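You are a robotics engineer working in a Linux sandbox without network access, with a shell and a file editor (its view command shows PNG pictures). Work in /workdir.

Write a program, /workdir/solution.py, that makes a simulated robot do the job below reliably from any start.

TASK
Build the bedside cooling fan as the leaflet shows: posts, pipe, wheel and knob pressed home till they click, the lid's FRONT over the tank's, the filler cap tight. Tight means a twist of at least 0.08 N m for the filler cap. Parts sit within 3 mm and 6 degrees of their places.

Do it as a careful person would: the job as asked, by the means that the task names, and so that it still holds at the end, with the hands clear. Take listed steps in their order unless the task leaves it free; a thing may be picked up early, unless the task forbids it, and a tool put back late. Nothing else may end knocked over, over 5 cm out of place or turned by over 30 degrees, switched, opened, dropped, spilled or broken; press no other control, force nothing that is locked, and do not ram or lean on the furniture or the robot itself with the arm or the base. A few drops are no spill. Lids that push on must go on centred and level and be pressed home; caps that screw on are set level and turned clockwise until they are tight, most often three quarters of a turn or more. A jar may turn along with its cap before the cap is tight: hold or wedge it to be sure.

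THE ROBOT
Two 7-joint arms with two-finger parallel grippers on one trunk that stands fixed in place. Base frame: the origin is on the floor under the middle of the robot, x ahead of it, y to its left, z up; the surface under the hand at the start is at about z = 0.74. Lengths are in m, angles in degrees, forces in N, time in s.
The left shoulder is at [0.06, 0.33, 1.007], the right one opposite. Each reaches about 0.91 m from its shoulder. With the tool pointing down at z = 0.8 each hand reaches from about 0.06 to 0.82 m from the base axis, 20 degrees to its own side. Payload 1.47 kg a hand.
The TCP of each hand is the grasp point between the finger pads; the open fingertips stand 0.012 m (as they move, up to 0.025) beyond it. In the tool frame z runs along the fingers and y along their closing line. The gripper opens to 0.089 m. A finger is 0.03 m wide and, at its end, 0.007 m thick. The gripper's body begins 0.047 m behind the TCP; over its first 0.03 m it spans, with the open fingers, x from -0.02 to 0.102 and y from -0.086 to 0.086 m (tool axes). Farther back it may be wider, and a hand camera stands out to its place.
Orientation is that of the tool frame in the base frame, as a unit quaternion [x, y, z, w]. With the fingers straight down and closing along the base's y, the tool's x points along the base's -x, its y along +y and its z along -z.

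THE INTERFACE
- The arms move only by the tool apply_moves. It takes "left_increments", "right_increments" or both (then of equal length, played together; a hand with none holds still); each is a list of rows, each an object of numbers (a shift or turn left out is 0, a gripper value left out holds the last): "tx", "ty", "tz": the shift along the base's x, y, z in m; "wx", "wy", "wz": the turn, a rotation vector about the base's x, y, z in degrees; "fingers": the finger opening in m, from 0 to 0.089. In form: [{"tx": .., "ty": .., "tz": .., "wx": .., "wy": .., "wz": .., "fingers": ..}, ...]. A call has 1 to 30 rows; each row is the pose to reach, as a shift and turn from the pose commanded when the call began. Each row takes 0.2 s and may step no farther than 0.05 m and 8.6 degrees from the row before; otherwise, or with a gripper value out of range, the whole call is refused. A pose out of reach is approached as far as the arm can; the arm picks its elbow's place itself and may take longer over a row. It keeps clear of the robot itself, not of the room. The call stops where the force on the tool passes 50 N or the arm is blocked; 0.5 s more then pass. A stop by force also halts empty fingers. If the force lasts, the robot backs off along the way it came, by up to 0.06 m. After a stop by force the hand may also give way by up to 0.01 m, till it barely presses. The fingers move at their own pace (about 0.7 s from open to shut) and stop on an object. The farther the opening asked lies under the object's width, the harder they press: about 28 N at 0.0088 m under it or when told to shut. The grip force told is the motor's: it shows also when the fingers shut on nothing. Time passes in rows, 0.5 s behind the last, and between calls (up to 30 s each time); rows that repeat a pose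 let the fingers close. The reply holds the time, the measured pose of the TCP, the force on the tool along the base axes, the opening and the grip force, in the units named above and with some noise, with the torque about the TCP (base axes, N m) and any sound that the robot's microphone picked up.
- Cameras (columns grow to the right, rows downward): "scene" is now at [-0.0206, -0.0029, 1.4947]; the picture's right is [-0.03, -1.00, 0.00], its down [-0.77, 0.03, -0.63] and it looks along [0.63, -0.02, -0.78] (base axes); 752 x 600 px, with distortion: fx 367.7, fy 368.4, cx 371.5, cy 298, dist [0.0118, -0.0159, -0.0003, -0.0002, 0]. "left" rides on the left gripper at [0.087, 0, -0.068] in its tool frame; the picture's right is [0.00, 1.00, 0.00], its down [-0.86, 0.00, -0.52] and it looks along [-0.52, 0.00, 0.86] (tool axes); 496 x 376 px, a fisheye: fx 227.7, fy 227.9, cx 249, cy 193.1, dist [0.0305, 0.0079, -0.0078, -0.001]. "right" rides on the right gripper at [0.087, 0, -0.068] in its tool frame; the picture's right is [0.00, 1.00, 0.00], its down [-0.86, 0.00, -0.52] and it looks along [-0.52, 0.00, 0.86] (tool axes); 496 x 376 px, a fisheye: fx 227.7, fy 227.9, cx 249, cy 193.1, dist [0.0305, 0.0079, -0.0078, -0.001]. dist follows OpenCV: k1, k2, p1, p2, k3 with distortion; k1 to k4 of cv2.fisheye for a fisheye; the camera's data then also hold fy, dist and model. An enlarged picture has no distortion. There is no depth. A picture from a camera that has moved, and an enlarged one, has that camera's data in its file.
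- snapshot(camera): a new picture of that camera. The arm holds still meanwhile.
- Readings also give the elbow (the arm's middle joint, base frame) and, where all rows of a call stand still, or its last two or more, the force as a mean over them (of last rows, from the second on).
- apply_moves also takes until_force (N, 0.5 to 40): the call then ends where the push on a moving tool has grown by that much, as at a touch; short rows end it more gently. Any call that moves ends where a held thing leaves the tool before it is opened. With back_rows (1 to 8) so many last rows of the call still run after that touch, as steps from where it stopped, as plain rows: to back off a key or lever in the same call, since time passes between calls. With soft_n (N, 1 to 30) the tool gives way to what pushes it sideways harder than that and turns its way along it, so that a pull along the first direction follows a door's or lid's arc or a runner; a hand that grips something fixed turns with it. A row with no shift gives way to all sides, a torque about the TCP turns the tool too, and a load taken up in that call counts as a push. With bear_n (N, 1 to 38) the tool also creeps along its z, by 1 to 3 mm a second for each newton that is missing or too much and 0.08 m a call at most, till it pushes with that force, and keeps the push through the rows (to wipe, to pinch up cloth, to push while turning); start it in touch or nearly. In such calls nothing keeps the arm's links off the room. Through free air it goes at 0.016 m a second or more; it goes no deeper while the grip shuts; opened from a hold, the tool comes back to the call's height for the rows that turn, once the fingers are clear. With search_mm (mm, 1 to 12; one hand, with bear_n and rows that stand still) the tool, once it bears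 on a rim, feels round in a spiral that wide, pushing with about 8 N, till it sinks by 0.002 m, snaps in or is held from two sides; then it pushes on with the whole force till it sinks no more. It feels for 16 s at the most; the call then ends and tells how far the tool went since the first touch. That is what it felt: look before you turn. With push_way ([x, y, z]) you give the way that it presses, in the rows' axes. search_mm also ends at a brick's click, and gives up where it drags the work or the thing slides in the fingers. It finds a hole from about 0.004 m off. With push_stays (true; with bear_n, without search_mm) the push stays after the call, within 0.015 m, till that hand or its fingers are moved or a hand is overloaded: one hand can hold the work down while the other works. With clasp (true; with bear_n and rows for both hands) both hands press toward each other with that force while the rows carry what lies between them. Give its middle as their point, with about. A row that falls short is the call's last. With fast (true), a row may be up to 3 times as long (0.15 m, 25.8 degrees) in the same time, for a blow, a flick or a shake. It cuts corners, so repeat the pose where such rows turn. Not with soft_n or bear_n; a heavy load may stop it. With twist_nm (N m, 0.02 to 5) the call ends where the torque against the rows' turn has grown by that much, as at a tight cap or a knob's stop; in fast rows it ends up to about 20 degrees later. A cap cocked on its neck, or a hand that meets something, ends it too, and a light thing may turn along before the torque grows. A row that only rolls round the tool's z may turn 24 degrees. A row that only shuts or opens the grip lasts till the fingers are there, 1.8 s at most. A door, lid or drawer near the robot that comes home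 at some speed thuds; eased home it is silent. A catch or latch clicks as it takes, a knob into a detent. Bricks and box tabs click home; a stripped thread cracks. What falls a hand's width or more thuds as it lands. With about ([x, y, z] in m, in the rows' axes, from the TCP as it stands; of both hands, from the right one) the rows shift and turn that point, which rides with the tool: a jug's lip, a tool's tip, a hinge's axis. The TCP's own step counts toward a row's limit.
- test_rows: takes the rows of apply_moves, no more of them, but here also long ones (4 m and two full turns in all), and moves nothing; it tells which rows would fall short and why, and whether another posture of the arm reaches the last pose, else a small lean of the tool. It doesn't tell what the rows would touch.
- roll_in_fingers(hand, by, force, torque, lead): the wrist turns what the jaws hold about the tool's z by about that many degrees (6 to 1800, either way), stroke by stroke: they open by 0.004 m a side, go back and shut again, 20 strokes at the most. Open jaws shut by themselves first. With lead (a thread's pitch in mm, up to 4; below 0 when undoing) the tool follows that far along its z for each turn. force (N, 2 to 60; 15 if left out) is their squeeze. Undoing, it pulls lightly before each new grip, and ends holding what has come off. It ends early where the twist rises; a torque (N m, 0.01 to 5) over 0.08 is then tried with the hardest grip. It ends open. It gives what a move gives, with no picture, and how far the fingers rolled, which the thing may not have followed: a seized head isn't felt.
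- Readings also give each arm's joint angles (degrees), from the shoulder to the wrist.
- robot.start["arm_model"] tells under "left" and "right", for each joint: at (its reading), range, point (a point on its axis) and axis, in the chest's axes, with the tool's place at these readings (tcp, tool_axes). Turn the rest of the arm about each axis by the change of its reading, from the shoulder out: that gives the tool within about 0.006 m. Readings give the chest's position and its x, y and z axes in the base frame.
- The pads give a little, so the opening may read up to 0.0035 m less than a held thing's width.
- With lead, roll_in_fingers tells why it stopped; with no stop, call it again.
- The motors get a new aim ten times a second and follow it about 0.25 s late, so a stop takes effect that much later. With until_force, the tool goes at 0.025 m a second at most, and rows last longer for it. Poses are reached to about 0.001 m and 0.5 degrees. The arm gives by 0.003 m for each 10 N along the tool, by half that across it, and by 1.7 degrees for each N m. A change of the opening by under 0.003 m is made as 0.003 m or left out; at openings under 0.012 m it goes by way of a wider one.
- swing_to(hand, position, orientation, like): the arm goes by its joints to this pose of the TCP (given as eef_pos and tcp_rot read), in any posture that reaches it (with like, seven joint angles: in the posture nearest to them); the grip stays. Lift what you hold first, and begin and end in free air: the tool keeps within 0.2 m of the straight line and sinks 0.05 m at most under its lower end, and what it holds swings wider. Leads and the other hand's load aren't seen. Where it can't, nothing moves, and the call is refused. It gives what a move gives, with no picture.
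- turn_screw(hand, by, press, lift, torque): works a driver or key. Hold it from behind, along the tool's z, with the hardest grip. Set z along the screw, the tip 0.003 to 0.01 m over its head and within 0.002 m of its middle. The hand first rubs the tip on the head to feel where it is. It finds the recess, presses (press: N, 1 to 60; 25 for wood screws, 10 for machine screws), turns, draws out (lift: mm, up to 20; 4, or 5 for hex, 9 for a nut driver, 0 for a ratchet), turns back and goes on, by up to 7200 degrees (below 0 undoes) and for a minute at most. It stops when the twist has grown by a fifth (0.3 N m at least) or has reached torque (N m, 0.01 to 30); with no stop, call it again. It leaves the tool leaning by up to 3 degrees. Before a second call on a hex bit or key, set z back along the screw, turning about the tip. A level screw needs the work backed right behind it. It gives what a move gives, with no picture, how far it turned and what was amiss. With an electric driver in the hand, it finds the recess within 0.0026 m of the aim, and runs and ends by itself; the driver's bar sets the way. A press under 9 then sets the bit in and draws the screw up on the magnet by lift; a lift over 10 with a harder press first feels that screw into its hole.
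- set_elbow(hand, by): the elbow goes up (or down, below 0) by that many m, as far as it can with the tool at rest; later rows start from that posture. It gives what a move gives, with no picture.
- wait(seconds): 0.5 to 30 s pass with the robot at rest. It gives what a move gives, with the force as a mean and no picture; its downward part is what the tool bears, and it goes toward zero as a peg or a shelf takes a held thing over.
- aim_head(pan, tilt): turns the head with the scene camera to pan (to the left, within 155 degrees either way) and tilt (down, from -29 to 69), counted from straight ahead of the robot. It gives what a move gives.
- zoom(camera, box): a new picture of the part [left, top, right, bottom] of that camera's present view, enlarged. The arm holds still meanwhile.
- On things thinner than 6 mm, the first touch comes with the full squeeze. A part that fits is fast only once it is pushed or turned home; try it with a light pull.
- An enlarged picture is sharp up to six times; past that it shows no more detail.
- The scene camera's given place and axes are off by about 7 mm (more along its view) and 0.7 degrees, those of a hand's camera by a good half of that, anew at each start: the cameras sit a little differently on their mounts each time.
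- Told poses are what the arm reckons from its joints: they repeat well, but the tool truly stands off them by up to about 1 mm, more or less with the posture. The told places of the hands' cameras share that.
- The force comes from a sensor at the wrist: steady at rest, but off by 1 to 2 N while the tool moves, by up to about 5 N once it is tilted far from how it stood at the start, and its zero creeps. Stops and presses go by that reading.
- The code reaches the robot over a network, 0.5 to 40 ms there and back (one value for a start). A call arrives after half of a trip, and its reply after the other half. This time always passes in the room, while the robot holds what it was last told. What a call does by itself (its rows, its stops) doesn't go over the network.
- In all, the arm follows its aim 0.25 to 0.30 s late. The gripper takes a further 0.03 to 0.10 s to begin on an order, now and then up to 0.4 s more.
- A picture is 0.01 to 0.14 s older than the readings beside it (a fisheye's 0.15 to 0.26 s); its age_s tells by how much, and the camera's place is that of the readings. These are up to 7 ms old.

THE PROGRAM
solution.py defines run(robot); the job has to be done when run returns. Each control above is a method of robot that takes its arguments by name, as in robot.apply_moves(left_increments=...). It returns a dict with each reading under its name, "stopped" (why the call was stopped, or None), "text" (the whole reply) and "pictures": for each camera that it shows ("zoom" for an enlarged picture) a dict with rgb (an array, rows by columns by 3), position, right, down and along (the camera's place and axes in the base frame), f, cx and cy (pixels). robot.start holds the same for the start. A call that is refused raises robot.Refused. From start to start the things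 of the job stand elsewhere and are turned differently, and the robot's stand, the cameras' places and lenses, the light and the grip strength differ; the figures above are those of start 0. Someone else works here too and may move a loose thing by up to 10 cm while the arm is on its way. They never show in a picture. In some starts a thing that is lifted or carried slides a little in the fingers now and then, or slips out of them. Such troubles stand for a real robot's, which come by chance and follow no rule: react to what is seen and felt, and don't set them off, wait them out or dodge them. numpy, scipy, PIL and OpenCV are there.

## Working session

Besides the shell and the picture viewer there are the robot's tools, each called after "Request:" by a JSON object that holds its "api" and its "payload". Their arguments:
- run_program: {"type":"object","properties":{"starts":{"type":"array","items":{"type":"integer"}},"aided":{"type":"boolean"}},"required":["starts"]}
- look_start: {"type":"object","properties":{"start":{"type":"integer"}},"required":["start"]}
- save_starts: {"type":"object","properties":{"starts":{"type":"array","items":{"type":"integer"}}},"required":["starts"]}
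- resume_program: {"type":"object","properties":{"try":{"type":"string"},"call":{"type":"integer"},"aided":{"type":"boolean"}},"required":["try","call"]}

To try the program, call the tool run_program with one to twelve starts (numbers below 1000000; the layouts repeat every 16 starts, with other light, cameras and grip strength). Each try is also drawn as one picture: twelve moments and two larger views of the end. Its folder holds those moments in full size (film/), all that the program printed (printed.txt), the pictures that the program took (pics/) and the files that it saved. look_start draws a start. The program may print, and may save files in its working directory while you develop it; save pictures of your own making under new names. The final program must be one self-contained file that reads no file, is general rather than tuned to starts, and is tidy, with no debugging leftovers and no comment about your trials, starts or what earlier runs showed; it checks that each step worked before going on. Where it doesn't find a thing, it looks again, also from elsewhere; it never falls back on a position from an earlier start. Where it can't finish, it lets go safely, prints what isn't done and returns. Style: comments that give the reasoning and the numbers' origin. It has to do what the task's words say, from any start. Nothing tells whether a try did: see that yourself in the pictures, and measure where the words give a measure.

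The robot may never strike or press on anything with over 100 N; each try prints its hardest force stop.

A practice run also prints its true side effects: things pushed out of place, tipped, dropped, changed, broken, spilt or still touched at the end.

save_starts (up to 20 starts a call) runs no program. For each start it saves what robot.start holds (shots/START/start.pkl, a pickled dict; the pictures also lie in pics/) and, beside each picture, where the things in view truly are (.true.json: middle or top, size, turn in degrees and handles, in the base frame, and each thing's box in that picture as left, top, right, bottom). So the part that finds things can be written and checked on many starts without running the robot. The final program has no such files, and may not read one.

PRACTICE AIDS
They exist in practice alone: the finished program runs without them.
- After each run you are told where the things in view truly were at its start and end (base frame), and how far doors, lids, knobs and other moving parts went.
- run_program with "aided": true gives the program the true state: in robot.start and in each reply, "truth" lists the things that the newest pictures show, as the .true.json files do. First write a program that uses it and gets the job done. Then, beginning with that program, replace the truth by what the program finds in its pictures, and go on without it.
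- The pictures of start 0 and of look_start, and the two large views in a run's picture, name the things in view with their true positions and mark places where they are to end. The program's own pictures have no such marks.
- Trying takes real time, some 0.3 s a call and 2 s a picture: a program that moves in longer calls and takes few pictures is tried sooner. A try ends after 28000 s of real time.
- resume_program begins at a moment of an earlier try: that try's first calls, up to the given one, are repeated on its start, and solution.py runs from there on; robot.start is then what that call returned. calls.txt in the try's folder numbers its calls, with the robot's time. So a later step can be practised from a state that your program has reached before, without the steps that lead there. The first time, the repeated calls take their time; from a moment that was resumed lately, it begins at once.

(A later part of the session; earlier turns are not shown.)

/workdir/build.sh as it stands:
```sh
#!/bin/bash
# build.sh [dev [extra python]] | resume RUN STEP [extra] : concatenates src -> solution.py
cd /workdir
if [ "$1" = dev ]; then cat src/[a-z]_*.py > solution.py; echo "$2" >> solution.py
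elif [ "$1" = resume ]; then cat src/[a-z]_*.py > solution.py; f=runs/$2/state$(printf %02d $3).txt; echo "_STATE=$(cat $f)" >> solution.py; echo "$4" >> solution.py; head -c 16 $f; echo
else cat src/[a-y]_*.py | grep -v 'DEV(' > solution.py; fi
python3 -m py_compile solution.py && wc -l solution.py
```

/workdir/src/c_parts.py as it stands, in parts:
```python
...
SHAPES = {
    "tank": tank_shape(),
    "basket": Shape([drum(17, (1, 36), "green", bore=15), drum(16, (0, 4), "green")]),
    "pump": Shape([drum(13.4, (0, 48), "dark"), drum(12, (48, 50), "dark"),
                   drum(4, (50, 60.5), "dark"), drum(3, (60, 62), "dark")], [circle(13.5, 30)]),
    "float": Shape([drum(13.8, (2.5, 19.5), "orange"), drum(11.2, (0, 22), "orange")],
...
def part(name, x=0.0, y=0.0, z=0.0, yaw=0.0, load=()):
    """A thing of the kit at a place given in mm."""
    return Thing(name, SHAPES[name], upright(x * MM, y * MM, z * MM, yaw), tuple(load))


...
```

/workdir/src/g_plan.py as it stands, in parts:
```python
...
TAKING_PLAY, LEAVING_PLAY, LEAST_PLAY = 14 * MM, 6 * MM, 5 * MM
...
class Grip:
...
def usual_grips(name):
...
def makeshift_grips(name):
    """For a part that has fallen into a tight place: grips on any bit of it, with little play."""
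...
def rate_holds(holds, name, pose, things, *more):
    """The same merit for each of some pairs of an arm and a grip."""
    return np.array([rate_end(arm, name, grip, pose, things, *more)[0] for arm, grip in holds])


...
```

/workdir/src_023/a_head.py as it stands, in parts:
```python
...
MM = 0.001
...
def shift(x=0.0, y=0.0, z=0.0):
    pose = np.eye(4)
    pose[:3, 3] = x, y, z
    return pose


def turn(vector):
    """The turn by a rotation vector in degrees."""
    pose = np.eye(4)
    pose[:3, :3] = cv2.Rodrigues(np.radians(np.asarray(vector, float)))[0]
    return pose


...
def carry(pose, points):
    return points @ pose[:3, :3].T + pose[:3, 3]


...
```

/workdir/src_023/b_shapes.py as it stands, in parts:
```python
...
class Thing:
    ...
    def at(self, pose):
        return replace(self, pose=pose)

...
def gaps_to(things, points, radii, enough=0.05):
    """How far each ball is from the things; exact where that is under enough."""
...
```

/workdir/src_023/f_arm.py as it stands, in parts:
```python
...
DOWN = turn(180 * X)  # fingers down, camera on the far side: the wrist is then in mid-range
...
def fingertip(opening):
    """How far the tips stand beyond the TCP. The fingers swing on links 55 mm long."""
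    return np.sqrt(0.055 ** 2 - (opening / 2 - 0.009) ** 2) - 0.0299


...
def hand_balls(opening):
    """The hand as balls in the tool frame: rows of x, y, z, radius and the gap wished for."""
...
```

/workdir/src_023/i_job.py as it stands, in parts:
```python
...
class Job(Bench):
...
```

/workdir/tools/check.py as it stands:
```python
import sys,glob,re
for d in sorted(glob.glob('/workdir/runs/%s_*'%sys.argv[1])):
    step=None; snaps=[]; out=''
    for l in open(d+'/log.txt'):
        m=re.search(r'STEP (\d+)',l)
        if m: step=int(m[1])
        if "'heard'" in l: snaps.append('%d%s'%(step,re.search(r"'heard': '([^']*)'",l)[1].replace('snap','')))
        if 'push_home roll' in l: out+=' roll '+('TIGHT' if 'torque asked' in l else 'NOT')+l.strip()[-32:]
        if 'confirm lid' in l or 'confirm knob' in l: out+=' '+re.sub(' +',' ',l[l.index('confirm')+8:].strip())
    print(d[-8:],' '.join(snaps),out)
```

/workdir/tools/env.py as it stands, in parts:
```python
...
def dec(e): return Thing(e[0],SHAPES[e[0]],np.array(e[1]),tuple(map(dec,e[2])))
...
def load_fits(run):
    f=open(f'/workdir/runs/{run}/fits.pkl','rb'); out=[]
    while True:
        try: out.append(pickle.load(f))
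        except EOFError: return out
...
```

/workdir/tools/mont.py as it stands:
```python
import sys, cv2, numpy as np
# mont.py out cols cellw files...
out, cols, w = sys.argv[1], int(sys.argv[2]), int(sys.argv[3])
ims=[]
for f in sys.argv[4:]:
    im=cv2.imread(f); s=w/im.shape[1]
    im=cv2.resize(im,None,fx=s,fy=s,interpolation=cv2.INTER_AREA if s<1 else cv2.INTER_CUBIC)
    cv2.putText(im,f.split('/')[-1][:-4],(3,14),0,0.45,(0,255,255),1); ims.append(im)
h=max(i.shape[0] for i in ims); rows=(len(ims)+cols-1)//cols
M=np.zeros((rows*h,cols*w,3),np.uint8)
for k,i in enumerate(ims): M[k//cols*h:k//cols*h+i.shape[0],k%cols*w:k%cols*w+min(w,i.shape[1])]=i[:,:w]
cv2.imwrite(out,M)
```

Request:
{"api": "run_program", "payload": {"starts": [120,121,122,123,125,126,127,128,129,135]}}

```text
start 120: the program ran to its end; ended at 1420 s after 808 calls; force stops 0; side effects: none; picture: runs/023_start120/film.png
truly, at the start (base frame, m): fan tank middle [0.702, -0.01, 0.771], turned -97.0 degrees; pump basket middle [0.541, -0.177, 0.758], turned 5.0 degrees; water pump middle [0.607, -0.447, 0.771], turned -93.0 degrees; level float middle [0.469, -0.507, 0.751], turned -120.0 degrees; fan motor middle [0.533, -0.109, 0.767], turned -169.0 degrees; straw pad middle [0.663, 0.429, 0.815], turned 17.0 degrees; straw pad middle [0.677, 0.385, 0.815], turned 17.0 degrees; straw pad middle [0.69, 0.341, 0.815], turned 17.0 degrees; louvred side panel middle [0.657, 0.262, 0.805], turned 9.0 degrees; louvred side panel middle [0.664, 0.22, 0.805], turned 9.0 degrees; louvred side panel middle [0.669, 0.187, 0.805], turned 9.0 degrees; front grille middle [0.674, 0.15, 0.805], turned 9.0 degrees; fan lid middle [0.626, -0.323, 0.762], turned -85.0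 degrees; sprinkler pipe middle [0.544, 0.087, 0.75], turned -52.0 degrees; blower wheel middle [0.709, -0.155, 0.771], turned -85.0 degrees; corner post middle [0.529, 0.389, 0.817], turned -101.0 degrees
truly, at the end (base frame, m): fan tank middle [0.533, 0.029, 0.771], turned -97.0 degrees; pump basket middle [0.561, 0.05, 0.766], turned -34.0 degrees; water pump middle [0.562, 0.05, 0.783], turned -28.0 degrees; level float middle [0.556, 0.0, 0.783], turned -2.0 degrees; fan motor middle [0.506, 0.033, 0.796], turned 167.0 degrees; straw pad middle [0.541, 0.087, 0.817], turned -7.0 degrees; straw pad middle [0.526, -0.028, 0.817], turned -8.0 degrees; straw pad middle [0.59, 0.023, 0.817], turned -97.0 degrees; louvred side panel middle [0.605, 0.019, 0.839], turned -97.0 degrees; louvred side panel middle [0.523, -0.041, 0.839], turned -8.0 degrees; louvred side panel middle [0.544, 0.101, 0.839], turned -7.0 degrees; front grille middle [0.462, 0.038, 0.839], turned -98.0 degrees; fan lid middle [0.533, 0.029, 0.914], turned -98.0 degrees; sprinkler pipe middle [0.562, 0.05, 0.848], turned 177.0 degrees; blower wheel middle [0.506, 0.033, 0.842], turned -80.0 degrees; corner post middle [0.471, 0.11, 0.831], turned -98.0 degrees
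float: (practice drop)
lid: (practice drop)
The fan is built.

start 121: the program ran to its end; ended at 1591 s after 611 calls; force stops 0; side effects: none; picture: runs/023_start121/film.png
truly, at the start (base frame, m): fan tank middle [0.654, 0.01, 0.771], turned -82.0 degrees; pump basket middle [0.417, -0.113, 0.758], turned 128.0 degrees; water pump middle [0.478, -0.092, 0.771], turned 170.0 degrees; level float middle [0.425, -0.224, 0.751], turned 151.0 degrees; fan motor middle [0.423, -0.007, 0.767], turned 0.0 degrees; straw pad middle [0.723, 0.453, 0.815], turned -31.0 degrees; straw pad middle [0.699, 0.413, 0.815], turned -31.0 degrees; straw pad middle [0.675, 0.374, 0.815], turned -31.0 degrees; louvred side panel middle [0.671, 0.256, 0.805], turned -5.0 degrees; louvred side panel middle [0.667, 0.214, 0.805], turned -5.0 degrees; louvred side panel middle [0.665, 0.181, 0.805], turned -5.0 degrees; front grille middle [0.661, 0.143, 0.805], turned -5.0 degrees; fan lid middle [0.61, -0.355, 0.762], turned -88.0 degrees; sprinkler pipe middle [0.435, 0.069, 0.75], turned 146.0 degrees; blower wheel middle [0.57, -0.143, 0.771], turned 160.0 degrees; corner post middle [0.522, 0.391, 0.817], turned -94.0 degrees
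truly, at the end (base frame, m): fan tank middle [0.654, 0.01, 0.771], turned -82.0 degrees; pump basket middle [0.675, 0.037, 0.766], turned 166.0 degrees; water pump middle [0.675, 0.036, 0.783], turned -167.0 degrees; level float middle [0.578, -0.143, 0.765], turned 47.0 degrees; fan motor middle [0.423, -0.007, 0.767], turned 0.0 degrees; straw pad middle [0.723, 0.453, 0.815], turned -31.0 degrees; straw pad middle [0.699, 0.413, 0.815], turned -31.0 degrees; straw pad middle [0.675, 0.374, 0.815], turned -31.0 degrees; louvred side panel middle [0.671, 0.256, 0.805], turned -5.0 degrees; louvred side panel middle [0.667, 0.214, 0.805], turned -5.0 degrees; louvred side panel middle [0.665, 0.181, 0.805], turned -5.0 degrees; front grille middle [0.661, 0.143, 0.805], turned -5.0 degrees; fan lid middle [0.61, -0.355, 0.762], turned -88.0 degrees; sprinkler pipe middle [0.435, 0.069, 0.75], turned 146.0 degrees; blower wheel middle [0.57, -0.143, 0.771], turned 160.0 degrees; corner post middle [0.522, 0.391, 0.817], turned -94.0 degrees
float: (practice drop)
float: it is nowhere to be seen
float: it is nowhere to be seen
float: it is nowhere to be seen
float: it is nowhere to be seen
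float: it is nowhere to be seen
float: it is nowhere to be seen
float: it is nowhere to be seen
float: it is nowhere to be seen
float: it is nowhere to be seen
Not done: float, motor, pipe, wheel, pad, pad, pad, post, post, post, post, panel, panel, panel, grille, lid, knob, cap

start 122: the program ran to its end; ended at 1656 s after 895 calls; force stops 0; side effects: none; picture: runs/023_start122/film.png
truly, at the start (base frame, m): fan tank middle [0.593, 0.023, 0.771], turned -87.0 degrees; pump basket middle [0.512, 0.154, 0.758], turned 43.0 degrees; water pump middle [0.406, 0.004, 0.771], turned -175.0 degrees; level float middle [0.423, -0.497, 0.751], turned -52.0 degrees; fan motor middle [0.427, -0.068, 0.767], turned 53.0 degrees; straw pad middle [0.683, 0.45, 0.815], turned -12.0 degrees; straw pad middle [0.673, 0.405, 0.815], turned -12.0 degrees; straw pad middle [0.664, 0.36, 0.815], turned -12.0 degrees; louvred side panel middle [0.713, 0.278, 0.805], turned -2.0 degrees; louvred side panel middle [0.711, 0.235, 0.805], turned -2.0 degrees; louvred side panel middle [0.71, 0.202, 0.805], turned -2.0 degrees; front grille middle [0.709, 0.164, 0.805], turned -2.0 degrees; fan lid middle [0.592, -0.34, 0.762], turned -86.0 degrees; sprinkler pipe middle [0.44, 0.075, 0.75], turned -118.0 degrees; blower wheel middle [0.752, -0.139, 0.771], turned 87.0 degrees; corner post middle [0.436, 0.423, 0.817], turned -78.0 degrees
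truly, at the end (base frame, m): fan tank middle [0.508, 0.058, 0.771], turned -89.0 degrees; pump basket middle [0.531, 0.083, 0.766], turned 44.0 degrees; water pump middle [0.531, 0.083, 0.783], turned -159.0 degrees; level float middle [0.535, 0.032, 0.783], turned 8.0 degrees; fan motor middle [0.482, 0.057, 0.796], turned 69.0 degrees; straw pad middle [0.566, 0.058, 0.817], turned -89.0 degrees; straw pad middle [0.509, 0.001, 0.817], turned 1.0 degrees; straw pad middle [0.507, 0.115, 0.817], turned 2.0 degrees; louvred side panel middle [0.58, 0.059, 0.839], turned -89.0 degrees; louvred side panel middle [0.509, -0.014, 0.839], turned 2.0 degrees; louvred side panel middle [0.506, 0.13, 0.839], turned 1.0 degrees; front grille middle [0.436, 0.055, 0.839], turned -89.0 degrees; fan lid middle [0.508, 0.057, 0.914], turned -89.0 degrees; sprinkler pipe middle [0.531, 0.083, 0.848], turned -149.0 degrees; blower wheel middle [0.482, 0.057, 0.842], turned 166.0 degrees; corner post middle [0.434, 0.128, 0.831], turned -89.0 degrees
pipe: it has slipped out of the fingers
wheel: (practice drop)
cap: (practice drop)
The fan is built.

start 123: the program ran to its end; ended at 1513 s after 849 calls; force stops 0; side effects: none; picture: runs/023_start123/film.png
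truly, at the start (base frame, m): fan tank middle [0.621, 0.128, 0.771], turned -89.0 degrees; pump basket middle [0.414, -0.144, 0.758], turned -87.0 degrees; water pump middle [0.454, 0.038, 0.771], turned 102.0 degrees; level float middle [0.42, -0.395, 0.751], turned -85.0 degrees; fan motor middle [0.491, -0.04, 0.767], turned -61.0 degrees; straw pad middle [0.611, 0.524, 0.815], turned 3.0 degrees; straw pad middle [0.613, 0.478, 0.815], turned 3.0 degrees; straw pad middle [0.616, 0.432, 0.815], turned 3.0 degrees; louvred side panel middle [0.617, 0.372, 0.805], turned 2.0 degrees; louvred side panel middle [0.618, 0.33, 0.805], turned 2.0 degrees; louvred side panel middle [0.619, 0.297, 0.805], turned 2.0 degrees; front grille middle [0.621, 0.259, 0.805], turned 2.0 degrees; fan lid middle [0.629, -0.243, 0.762], turned -94.0 degrees; sprinkler pipe middle [0.446, 0.125, 0.75], turned 156.0 degrees; blower wheel middle [0.632, -0.069, 0.771], turned 59.0 degrees; corner post middle [0.424, 0.505, 0.817], turned -67.0 degrees
truly, at the end (base frame, m): fan tank middle [0.534, 0.128, 0.771], turned -91.0 degrees; pump basket middle [0.558, 0.151, 0.766], turned -44.0 degrees; water pump middle [0.558, 0.151, 0.783], turned 115.0 degrees; level float middle [0.56, 0.101, 0.783], turned -114.0 degrees; fan motor middle [0.507, 0.128, 0.796], turned -31.0 degrees; straw pad middle [0.536, 0.185, 0.817], turned -1.0 degrees; straw pad middle [0.534, 0.07, 0.817], turned -1.0 degrees; straw pad middle [0.591, 0.126, 0.817], turned -91.0 degrees; louvred side panel middle [0.606, 0.126, 0.839], turned -91.0 degrees; louvred side panel middle [0.534, 0.056, 0.839], turned -1.0 degrees; louvred side panel middle [0.534, 0.2, 0.839], turned 0.0 degrees; front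 grille middle [0.462, 0.129, 0.839], turned -91.0 degrees; fan lid middle [0.534, 0.128, 0.914], turned -90.0 degrees; sprinkler pipe middle [0.558, 0.151, 0.848], turned 162.0 degrees; blower wheel middle [0.507, 0.128, 0.842], turned -105.0 degrees; corner post middle [0.463, 0.2, 0.831], turned -91.0 degrees
wheel: (practice drop)
post: (practice drop)
The fan is built.

start 125: the program ran to its end; ended at 1737 s after 913 calls; force stops 0; side effects: none; picture: runs/023_start125/film.png
truly, at the start (base frame, m): fan tank middle [0.647, -0.04, 0.771], turned -80.0 degrees; pump basket middle [0.437, -0.242, 0.758], turned -12.0 degrees; water pump middle [0.509, -0.234, 0.771], turned 140.0 degrees; level float middle [0.742, -0.177, 0.751], turned -159.0 degrees; fan motor middle [0.43, -0.093, 0.767], turned 155.0 degrees; straw pad middle [0.681, 0.376, 0.815], turned 4.0 degrees; straw pad middle [0.684, 0.33, 0.815], turned 4.0 degrees; straw pad middle [0.687, 0.284, 0.815], turned 4.0 degrees; louvred side panel middle [0.617, 0.223, 0.805], turned 6.0 degrees; louvred side panel middle [0.622, 0.181, 0.805], turned 6.0 degrees; louvred side panel middle [0.625, 0.147, 0.805], turned 6.0 degrees; front grille middle [0.63, 0.11, 0.805], turned 6.0 degrees; fan lid middle [0.68, -0.402, 0.762], turned -84.0 degrees; sprinkler pipe middle [0.477, 0.093, 0.791], turned -83.0 degrees; blower wheel middle [0.583, -0.229, 0.771], turned -95.0 degrees; corner post middle [0.452, 0.291, 0.817], turned -83.0 degrees
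truly, at the end (base frame, m): fan tank middle [0.488, -0.04, 0.771], turned -81.0 degrees; pump basket middle [0.507, -0.011, 0.766], turned 141.0 degrees; water pump middle [0.507, -0.011, 0.783], turned 179.0 degrees; level float middle [0.518, -0.061, 0.783], turned -153.0 degrees; fan motor middle [0.461, -0.045, 0.796], turned 149.0 degrees; straw pad middle [0.478, 0.018, 0.817], turned 10.0 degrees; straw pad middle [0.498, -0.096, 0.817], turned 9.0 degrees; straw pad middle [0.544, -0.03, 0.817], turned -80.0 degrees; louvred side panel middle [0.559, -0.028, 0.839], turned -81.0 degrees; louvred side panel middle [0.499, -0.111, 0.839], turned 10.0 degrees; louvred side panel middle [0.475, 0.031, 0.839], turned 10.0 degrees; front grille middle [0.417, -0.051, 0.839], turned -81.0 degrees; fan lid middle [0.488, -0.04, 0.914], turned -81.0 degrees; sprinkler pipe middle [0.507, -0.011, 0.848], turned 135.0 degrees; blower wheel middle [0.461, -0.045, 0.842], turned -83.0 degrees; corner post middle [0.405, 0.02, 0.831], turned -81.0 degrees
basket: the views of the tank disagree
basket: the fingers missed it
basket: (practice drop)
lid: (practice drop)
The fan is built.

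start 126: the program ran to its end; ended at 916 s after 238 calls; force stops 0; side effects: none; picture: runs/023_start126/film.png
truly, at the start (base frame, m): fan tank middle [0.706, -0.003, 0.771], turned -89.0 degrees; pump basket middle [0.562, -0.065, 0.758], turned 148.0 degrees; water pump middle [0.588, -0.389, 0.771], turned 9.0 degrees; level float middle [0.575, 0.084, 0.751], turned 90.0 degrees; fan motor middle [0.847, -0.01, 0.767], turned -84.0 degrees; straw pad middle [0.725, 0.429, 0.815], turned -17.0 degrees; straw pad middle [0.711, 0.385, 0.815], turned -17.0 degrees; straw pad middle [0.698, 0.341, 0.815], turned -17.0 degrees; louvred side panel middle [0.694, 0.256, 0.805], turned 6.0 degrees; louvred side panel middle [0.699, 0.214, 0.805], turned 6.0 degrees; louvred side panel middle [0.703, 0.18, 0.805], turned 6.0 degrees; front grille middle [0.707, 0.143, 0.805], turned 6.0 degrees; fan lid middle [0.73, -0.355, 0.762], turned 105.0 degrees; sprinkler pipe middle [0.538, 0.146, 0.75], turned 177.0 degrees; blower wheel middle [0.773, -0.146, 0.771], turned -62.0 degrees; corner post middle [0.546, 0.418, 0.817], turned -90.0 degrees
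truly, at the end (base frame, m): fan tank middle [0.706, -0.003, 0.771], turned -89.0 degrees; pump basket middle [0.726, -0.007, 0.771], turned -93.0 degrees; water pump middle [0.588, -0.389, 0.771], turned 9.0 degrees; level float middle [0.575, 0.084, 0.751], turned 90.0 degrees; fan motor middle [0.847, -0.01, 0.767], turned -84.0 degrees; straw pad middle [0.725, 0.429, 0.815], turned -17.0 degrees; straw pad middle [0.711, 0.385, 0.815], turned -17.0 degrees; straw pad middle [0.698, 0.341, 0.815], turned -17.0 degrees; louvred side panel middle [0.694, 0.256, 0.805], turned 6.0 degrees; louvred side panel middle [0.699, 0.214, 0.805], turned 6.0 degrees; louvred side panel middle [0.703, 0.18, 0.805], turned 6.0 degrees; front grille middle [0.707, 0.143, 0.805], turned 6.0 degrees; fan lid middle [0.73, -0.355, 0.762], turned 105.0 degrees; sprinkler pipe middle [0.538, 0.146, 0.75], turned 177.0 degrees; blower wheel middle [0.773, -0.146, 0.771], turned -62.0 degrees; corner post middle [0.546, 0.418, 0.817], turned -90.0 degrees
basket: (practice drop)
basket: no hand can get at it
basket: no hand can get at it
basket: no hand can get at it
basket: no hand can get at it
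basket: no hand can get at it
basket: no hand can get at it
basket: no hand can get at it
basket: no hand can get at it
basket: no hand can get at it
Not done: basket, pump, float, motor, pipe, wheel, pad, pad, pad, post, post, post, post, panel, panel, panel, grille, lid, knob, cap

start 127: the program ran to its end; ended at 1570 s after 850 calls; force stops 0; side effects: none; picture: runs/023_start127/film.png
truly, at the start (base frame, m): fan tank middle [0.629, 0.122, 0.771], turned -100.0 degrees; pump basket middle [0.434, 0.253, 0.758], turned 106.0 degrees; water pump middle [0.438, 0.04, 0.771], turned -47.0 degrees; level float middle [0.445, -0.081, 0.751], turned -160.0 degrees; fan motor middle [0.436, 0.145, 0.767], turned -128.0 degrees; straw pad middle [0.613, 0.53, 0.815], turned 13.0 degrees; straw pad middle [0.623, 0.486, 0.815], turned 13.0 degrees; straw pad middle [0.633, 0.441, 0.815], turned 13.0 degrees; louvred side panel middle [0.681, 0.369, 0.805], turned 6.0 degrees; louvred side panel middle [0.686, 0.327, 0.805], turned 6.0 degrees; louvred side panel middle [0.689, 0.293, 0.805], turned 6.0 degrees; front grille middle [0.694, 0.255, 0.805], turned 6.0 degrees; fan lid middle [0.608, -0.268, 0.762], turned -85.0 degrees; sprinkler pipe middle [0.503, 0.274, 0.791], turned -92.0 degrees; blower wheel middle [0.577, -0.112, 0.771], turned -51.0 degrees; corner post middle [0.51, 0.474, 0.817], turned -92.0 degrees
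truly, at the end (base frame, m): fan tank middle [0.533, 0.121, 0.771], turned -101.0 degrees; pump basket middle [0.562, 0.14, 0.766], turned 95.0 degrees; water pump middle [0.562, 0.139, 0.783], turned -43.0 degrees; level float middle [0.554, 0.09, 0.783], turned -139.0 degrees; fan motor middle [0.507, 0.125, 0.796], turned -125.0 degrees; straw pad middle [0.545, 0.177, 0.817], turned -12.0 degrees; straw pad middle [0.522, 0.064, 0.817], turned -12.0 degrees; straw pad middle [0.589, 0.109, 0.817], turned -102.0 degrees; louvred side panel middle [0.604, 0.107, 0.839], turned -101.0 degrees; louvred side panel middle [0.518, 0.05, 0.839], turned -11.0 degrees; louvred side panel middle [0.546, 0.191, 0.839], turned -11.0 degrees; front grille middle [0.462, 0.135, 0.839], turned -101.0 degrees; fan lid middle [0.532, 0.12, 0.914], turned -101.0 degrees; sprinkler pipe middle [0.562, 0.139, 0.848], turned 3.0 degrees; blower wheel middle [0.507, 0.125, 0.842], turned 93.0 degrees; corner post middle [0.476, 0.205, 0.831], turned -102.0 degrees
wheel: (practice drop)
lid: the fingers met something on their way
lid: (practice drop)
The fan is built.

start 128: the program ran to its end; ended at 1545 s after 873 calls; force stops 0; side effects: none; picture: runs/023_start128/film.png
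truly, at the start (base frame, m): fan tank middle [0.646, 0.006, 0.771], turned -95.0 degrees; pump basket middle [0.472, -0.017, 0.758], turned -48.0 degrees; water pump middle [0.68, -0.485, 0.771], turned -41.0 degrees; level float middle [0.568, -0.545, 0.751], turned -110.0 degrees; fan motor middle [0.801, -0.109, 0.767], turned 15.0 degrees; straw pad middle [0.695, 0.447, 0.815], turned 8.0 degrees; straw pad middle [0.701, 0.401, 0.815], turned 8.0 degrees; straw pad middle [0.707, 0.356, 0.815], turned 8.0 degrees; louvred side panel middle [0.622, 0.276, 0.805], turned 8.0 degrees; louvred side panel middle [0.627, 0.234, 0.805], turned 8.0 degrees; louvred side panel middle [0.632, 0.2, 0.805], turned 8.0 degrees; front grille middle [0.636, 0.163, 0.805], turned 8.0 degrees; fan lid middle [0.723, -0.336, 0.762], turned -79.0 degrees; sprinkler pipe middle [0.473, 0.08, 0.75], turned 66.0 degrees; blower wheel middle [0.643, -0.172, 0.771], turned 57.0 degrees; corner post middle [0.49, 0.431, 0.817], turned -88.0 degrees
truly, at the end (base frame, m): fan tank middle [0.535, 0.041, 0.771], turned -97.0 degrees; pump basket middle [0.562, 0.062, 0.766], turned -34.0 degrees; water pump middle [0.562, 0.062, 0.783], turned -10.0 degrees; level float middle [0.558, 0.012, 0.783], turned -40.0 degrees; fan motor middle [0.509, 0.044, 0.796], turned -9.0 degrees; straw pad middle [0.543, 0.098, 0.817], turned -7.0 degrees; straw pad middle [0.528, -0.016, 0.817], turned -8.0 degrees; straw pad middle [0.593, 0.034, 0.817], turned -97.0 degrees; louvred side panel middle [0.606, 0.031, 0.839], turned -97.0 degrees; louvred side panel middle [0.527, -0.03, 0.839], turned -7.0 degrees; louvred side panel middle [0.543, 0.113, 0.839], turned -7.0 degrees; front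 grille middle [0.464, 0.05, 0.839], turned -97.0 degrees; fan lid middle [0.535, 0.04, 0.914], turned -97.0 degrees; sprinkler pipe middle [0.562, 0.062, 0.848], turned -159.0 degrees; blower wheel middle [0.509, 0.044, 0.842], turned 67.0 degrees; corner post middle [0.598, -0.039, 0.831], turned -97.0 degrees
float: (practice drop)
knob: the fingers missed it
knob: (practice drop)
The fan is built.

start 129: the program ran to its end; ended at 1567 s after 869 calls; force stops 0; side effects: none; picture: runs/023_start129/film.png
truly, at the start (base frame, m): fan tank middle [0.648, 0.081, 0.771], turned -100.0 degrees; pump basket middle [0.416, 0.129, 0.758], turned -170.0 degrees; water pump middle [0.508, 0.062, 0.771], turned -163.0 degrees; level float middle [0.459, -0.007, 0.751], turned -164.0 degrees; fan motor middle [0.493, -0.273, 0.767], turned 73.0 degrees; straw pad middle [0.625, 0.537, 0.815], turned -27.0 degrees; straw pad middle [0.604, 0.496, 0.815], turned -27.0 degrees; straw pad middle [0.583, 0.455, 0.815], turned -27.0 degrees; louvred side panel middle [0.572, 0.38, 0.805], turned 2.0 degrees; louvred side panel middle [0.574, 0.338, 0.805], turned 2.0 degrees; louvred side panel middle [0.575, 0.304, 0.805], turned 2.0 degrees; front grille middle [0.577, 0.266, 0.805], turned 2.0 degrees; fan lid middle [0.648, -0.247, 0.762], turned -78.0 degrees; sprinkler pipe middle [0.503, 0.169, 0.75], turned -64.0 degrees; blower wheel middle [0.663, -0.076, 0.771], turned 17.0 degrees; corner post middle [0.456, 0.481, 0.817], turned -99.0 degrees
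truly, at the end (base frame, m): fan tank middle [0.532, 0.119, 0.771], turned -101.0 degrees; pump basket middle [0.56, 0.137, 0.766], turned -137.0 degrees; water pump middle [0.561, 0.137, 0.783], turned -161.0 degrees; level float middle [0.552, 0.087, 0.783], turned -145.0 degrees; fan motor middle [0.505, 0.123, 0.796], turned 135.0 degrees; straw pad middle [0.588, 0.108, 0.817], turned -102.0 degrees; straw pad middle [0.52, 0.062, 0.817], turned -12.0 degrees; straw pad middle [0.543, 0.175, 0.817], turned -11.0 degrees; louvred side panel middle [0.602, 0.105, 0.839], turned -101.0 degrees; louvred side panel middle [0.518, 0.048, 0.839], turned -11.0 degrees; louvred side panel middle [0.547, 0.19, 0.839], turned -11.0 degrees; front grille middle [0.461, 0.132, 0.839], turned -101.0 degrees; fan lid middle [0.531, 0.118, 0.914], turned -101.0 degrees; sprinkler pipe middle [0.561, 0.137, 0.848], turned 21.0 degrees; blower wheel middle [0.505, 0.123, 0.842], turned 20.0 degrees; corner post middle [0.475, 0.203, 0.831], turned -101.0 degrees
basket: (practice drop)
lid: (practice drop)
lid: it has slipped out of the fingers
The fan is built.

start 135: the program ran to its end; ended at 1629 s after 894 calls; force stops 0; side effects: none; picture: runs/023_start135/film.png
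truly, at the start (base frame, m): fan tank middle [0.64, -0.015, 0.771], turned -81.0 degrees; pump basket middle [0.501, 0.024, 0.758], turned 166.0 degrees; water pump middle [0.467, -0.087, 0.771], turned -151.0 degrees; level float middle [0.536, -0.524, 0.751], turned 33.0 degrees; fan motor middle [0.581, -0.156, 0.767], turned -66.0 degrees; straw pad middle [0.598, 0.467, 0.815], turned -14.0 degrees; straw pad middle [0.587, 0.422, 0.815], turned -14.0 degrees; straw pad middle [0.576, 0.378, 0.815], turned -14.0 degrees; louvred side panel middle [0.661, 0.282, 0.805], turned -3.0 degrees; louvred side panel middle [0.658, 0.239, 0.805], turned -3.0 degrees; louvred side panel middle [0.657, 0.206, 0.805], turned -3.0 degrees; front grille middle [0.655, 0.168, 0.805], turned -3.0 degrees; fan lid middle [0.72, -0.341, 0.762], turned -93.0 degrees; sprinkler pipe middle [0.449, 0.172, 0.752], turned -43.0 degrees; blower wheel middle [0.67, -0.173, 0.771], turned -148.0 degrees; corner post middle [0.436, 0.384, 0.817], turned -91.0 degrees
truly, at the end (base frame, m): fan tank middle [0.5, 0.047, 0.771], turned -81.0 degrees; pump basket middle [0.52, 0.074, 0.766], turned 147.0 degrees; water pump middle [0.52, 0.074, 0.783], turned -143.0 degrees; level float middle [0.53, 0.025, 0.783], turned 78.0 degrees; fan motor middle [0.474, 0.042, 0.796], turned -29.0 degrees; straw pad middle [0.557, 0.055, 0.817], turned -82.0 degrees; straw pad middle [0.509, -0.011, 0.817], turned 9.0 degrees; straw pad middle [0.492, 0.103, 0.817], turned 8.0 degrees; louvred side panel middle [0.572, 0.057, 0.839], turned -81.0 degrees; louvred side panel middle [0.512, -0.025, 0.839], turned 9.0 degrees; louvred side panel middle [0.49, 0.118, 0.839], turned 9.0 degrees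; front grille middle [0.429, 0.035, 0.839], turned -81.0 degrees; fan lid middle [0.5, 0.046, 0.914], turned -81.0 degrees; sprinkler pipe middle [0.52, 0.074, 0.848], turned -169.0 degrees; blower wheel middle [0.474, 0.042, 0.842], turned -142.0 degrees; corner post middle [0.418, 0.107, 0.831], turned -81.0 degrees
float: (practice drop)
knob: (practice drop)
The fan is built.
```

```bash
cd /workdir; python3 tools/check.py 023 | cut -c1-32,33-400 | sed -e 's/lid.*roll/roll/' ; for r in 023; do cat runs/${r}_start*/log.txt | awk '/=== STEP/{n=$6} /feel [0-9]/{for(i=1;i<=NF;i++) if($i=="feel") k=$(i+1); if(k>0) c[n" "k]++} END{for(x in c) printf "%s:%d; ",x,c[x]; print ""}'; done; grep studied runs/023_start126/log.txt | head -3; f=$(ls runs/023_start126/*study.jpg | head -1); g=$(ls runs/020_start87/*pump_study.jpg | tail -1); python3 tools/mont.py tmp/m.jpg 1 1100 $f $g
```

```text
start120 4 5 9 10 11 12 17thud 18  roll TIGHTd for 729.00 [ 0.89 -0.96 -5.62]
start121  
start122 4 5 9 10 11 12 18 19thud  roll TIGHTd for 706.00 [ 2.86  0.68 -4.1 ]
start123 4 5 9 10 11 12 18  roll TIGHTd for 734.00 [ 1.58  0.39 -4.02]
start125 4 5 9 10 11 12 18  roll TIGHTd for 705.00 [ 1.5  -2.83 -3.67]
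start126  
start127 4 5 9 10 11 12 18  roll TIGHTd for 684.00 [-2.42 -1.33 -2.37]
start128 4 5 9 10 11 12 18  roll TIGHTd for 682.00 [ 1.02 -0.59 -4.57]
start129 4 5 9 10 11 12 18  roll TIGHTd for 686.00 [ 0.37 -1.3  -4.08]
start135 4 5 9 10 11 12 18  roll TIGHTd for 680.00 [ 1.   -0.4  -5.16]
panel 1:1; panel 2:1; 
 184.3 c74 #38 studied basket 0.75 0.96 [725.88  -6.07 770.96] 66.59
 239.1 c87 #40 studied basket 0.77 0.95 [725.58  -7.09 769.98] 69.09
 315.7 c104 #56 studied basket 0.77 0.95 [725.71  -6.92 770.69] 66.88
```

View /workdir/tmp/m.jpg

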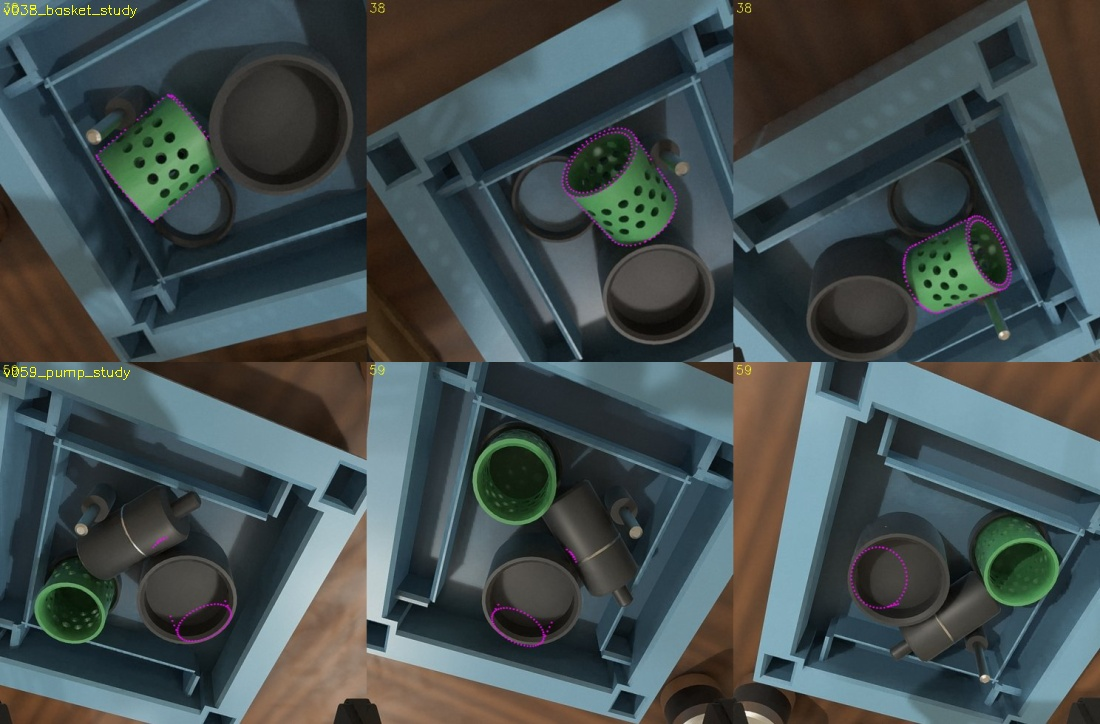

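```bash
cd /workdir/tools && cat > t29.py <<'E'
from env import *
class R: start={}
J=Job(R)
e=[e for e in load_fits('023_start126') if e['args'] is None][-1]
thing=dec(e['thing']); others=[dec(o) for o in e['others']]
def extra(name):
    shape=SHAPES[name]; out=[]; r=shape.size[0]/2
    for s,depth,aside in itertools.product((90,-90),(-4*MM,7*MM-r),(0,-11,11)):
        out.append(Grip(shift(*shape.middle)@turn(s*X)@shift(aside*MM,0,depth-fingertip(shape.height)),shape.height,1.2,LEAST_PLAY))
    return out
def wall(name):
    s=SHAPES[name].solids[0]; w=s.half[0]-s.bore+1*MM; out=[]
    for lean,side,d in itertools.product((-60,-45,-30,30,45,60),(1,-1),(3,5)):
        pose=shift(0,side*(s.half[0]-w/2),SHAPES[name].height-d*MM)@DOWN@turn(lean*Y)@shift(np.sign(lean)*0.013,0,-fingertip(w)+0.002)
        b=hand_balls(w); g=gaps_to([part(name)],carry(pose,b[:,:3]),b[:,3]).min()
        if g>-1.5*MM: out.append(Grip(pose,w,1.3,LEAST_PLAY))
    return out
for dx in (0,-0.12):
    S=shift(dx); t=thing.at(S@thing.pose); o=[x.at(S@x.pose) for x in others]
    for nm,G in (('usual',usual_grips('basket')),('makeshift',makeshift_grips('basket')),('ends',extra('basket')),('wall',wall('basket'))):
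        H=list(itertools.product(J.arms,G)); m=rate_holds(H,'basket',t.pose,o); print(dx,nm,len(G),np.isfinite(m).sum(),m.max())
E
OMP_NUM_THREADS=1 python3 t29.py
```

```text
0 usual 34 0 -inf
0 makeshift 228 0 -inf
0 ends 12 0 -inf
0 wall 24 0 -inf
-0.12 usual 34 0 -inf
-0.12 makeshift 228 3 -0.592122965267787
-0.12 ends 12 0 -inf
-0.12 wall 24 15 0.2801331149513704
```

```bash
cd /workdir && grep -l crack runs/02*/log.txt; ./build.sh && grep -n "DEV\|_tb\|pickle\|open(\|imwrite\|truth" solution.py; awk 'length>100' solution.py | wc -l; grep -n "^# ----" -B3 solution.py | grep -v "^--$" | awk -F'[-:]' '{print $1": "substr($0,index($0,$2),40)}' | sed -n '1,60p' | grep -c . ; grep -n "The kit's sizes" -B4 solution.py; rm -rf src_024; cp -r src src_024; cp solution.py final_024.py
```

```text
2152 solution.py
0
48
291-            distance[near] = np.minimum(distance[near], piece.shape.distance(local[near]))
292-    return np.minimum(distance - radii, enough).reshape(points.shape[:-1])
293-
294-
295:# The kit's sizes, measured in calibrated pictures from several sides. FRONT is at -y.
```

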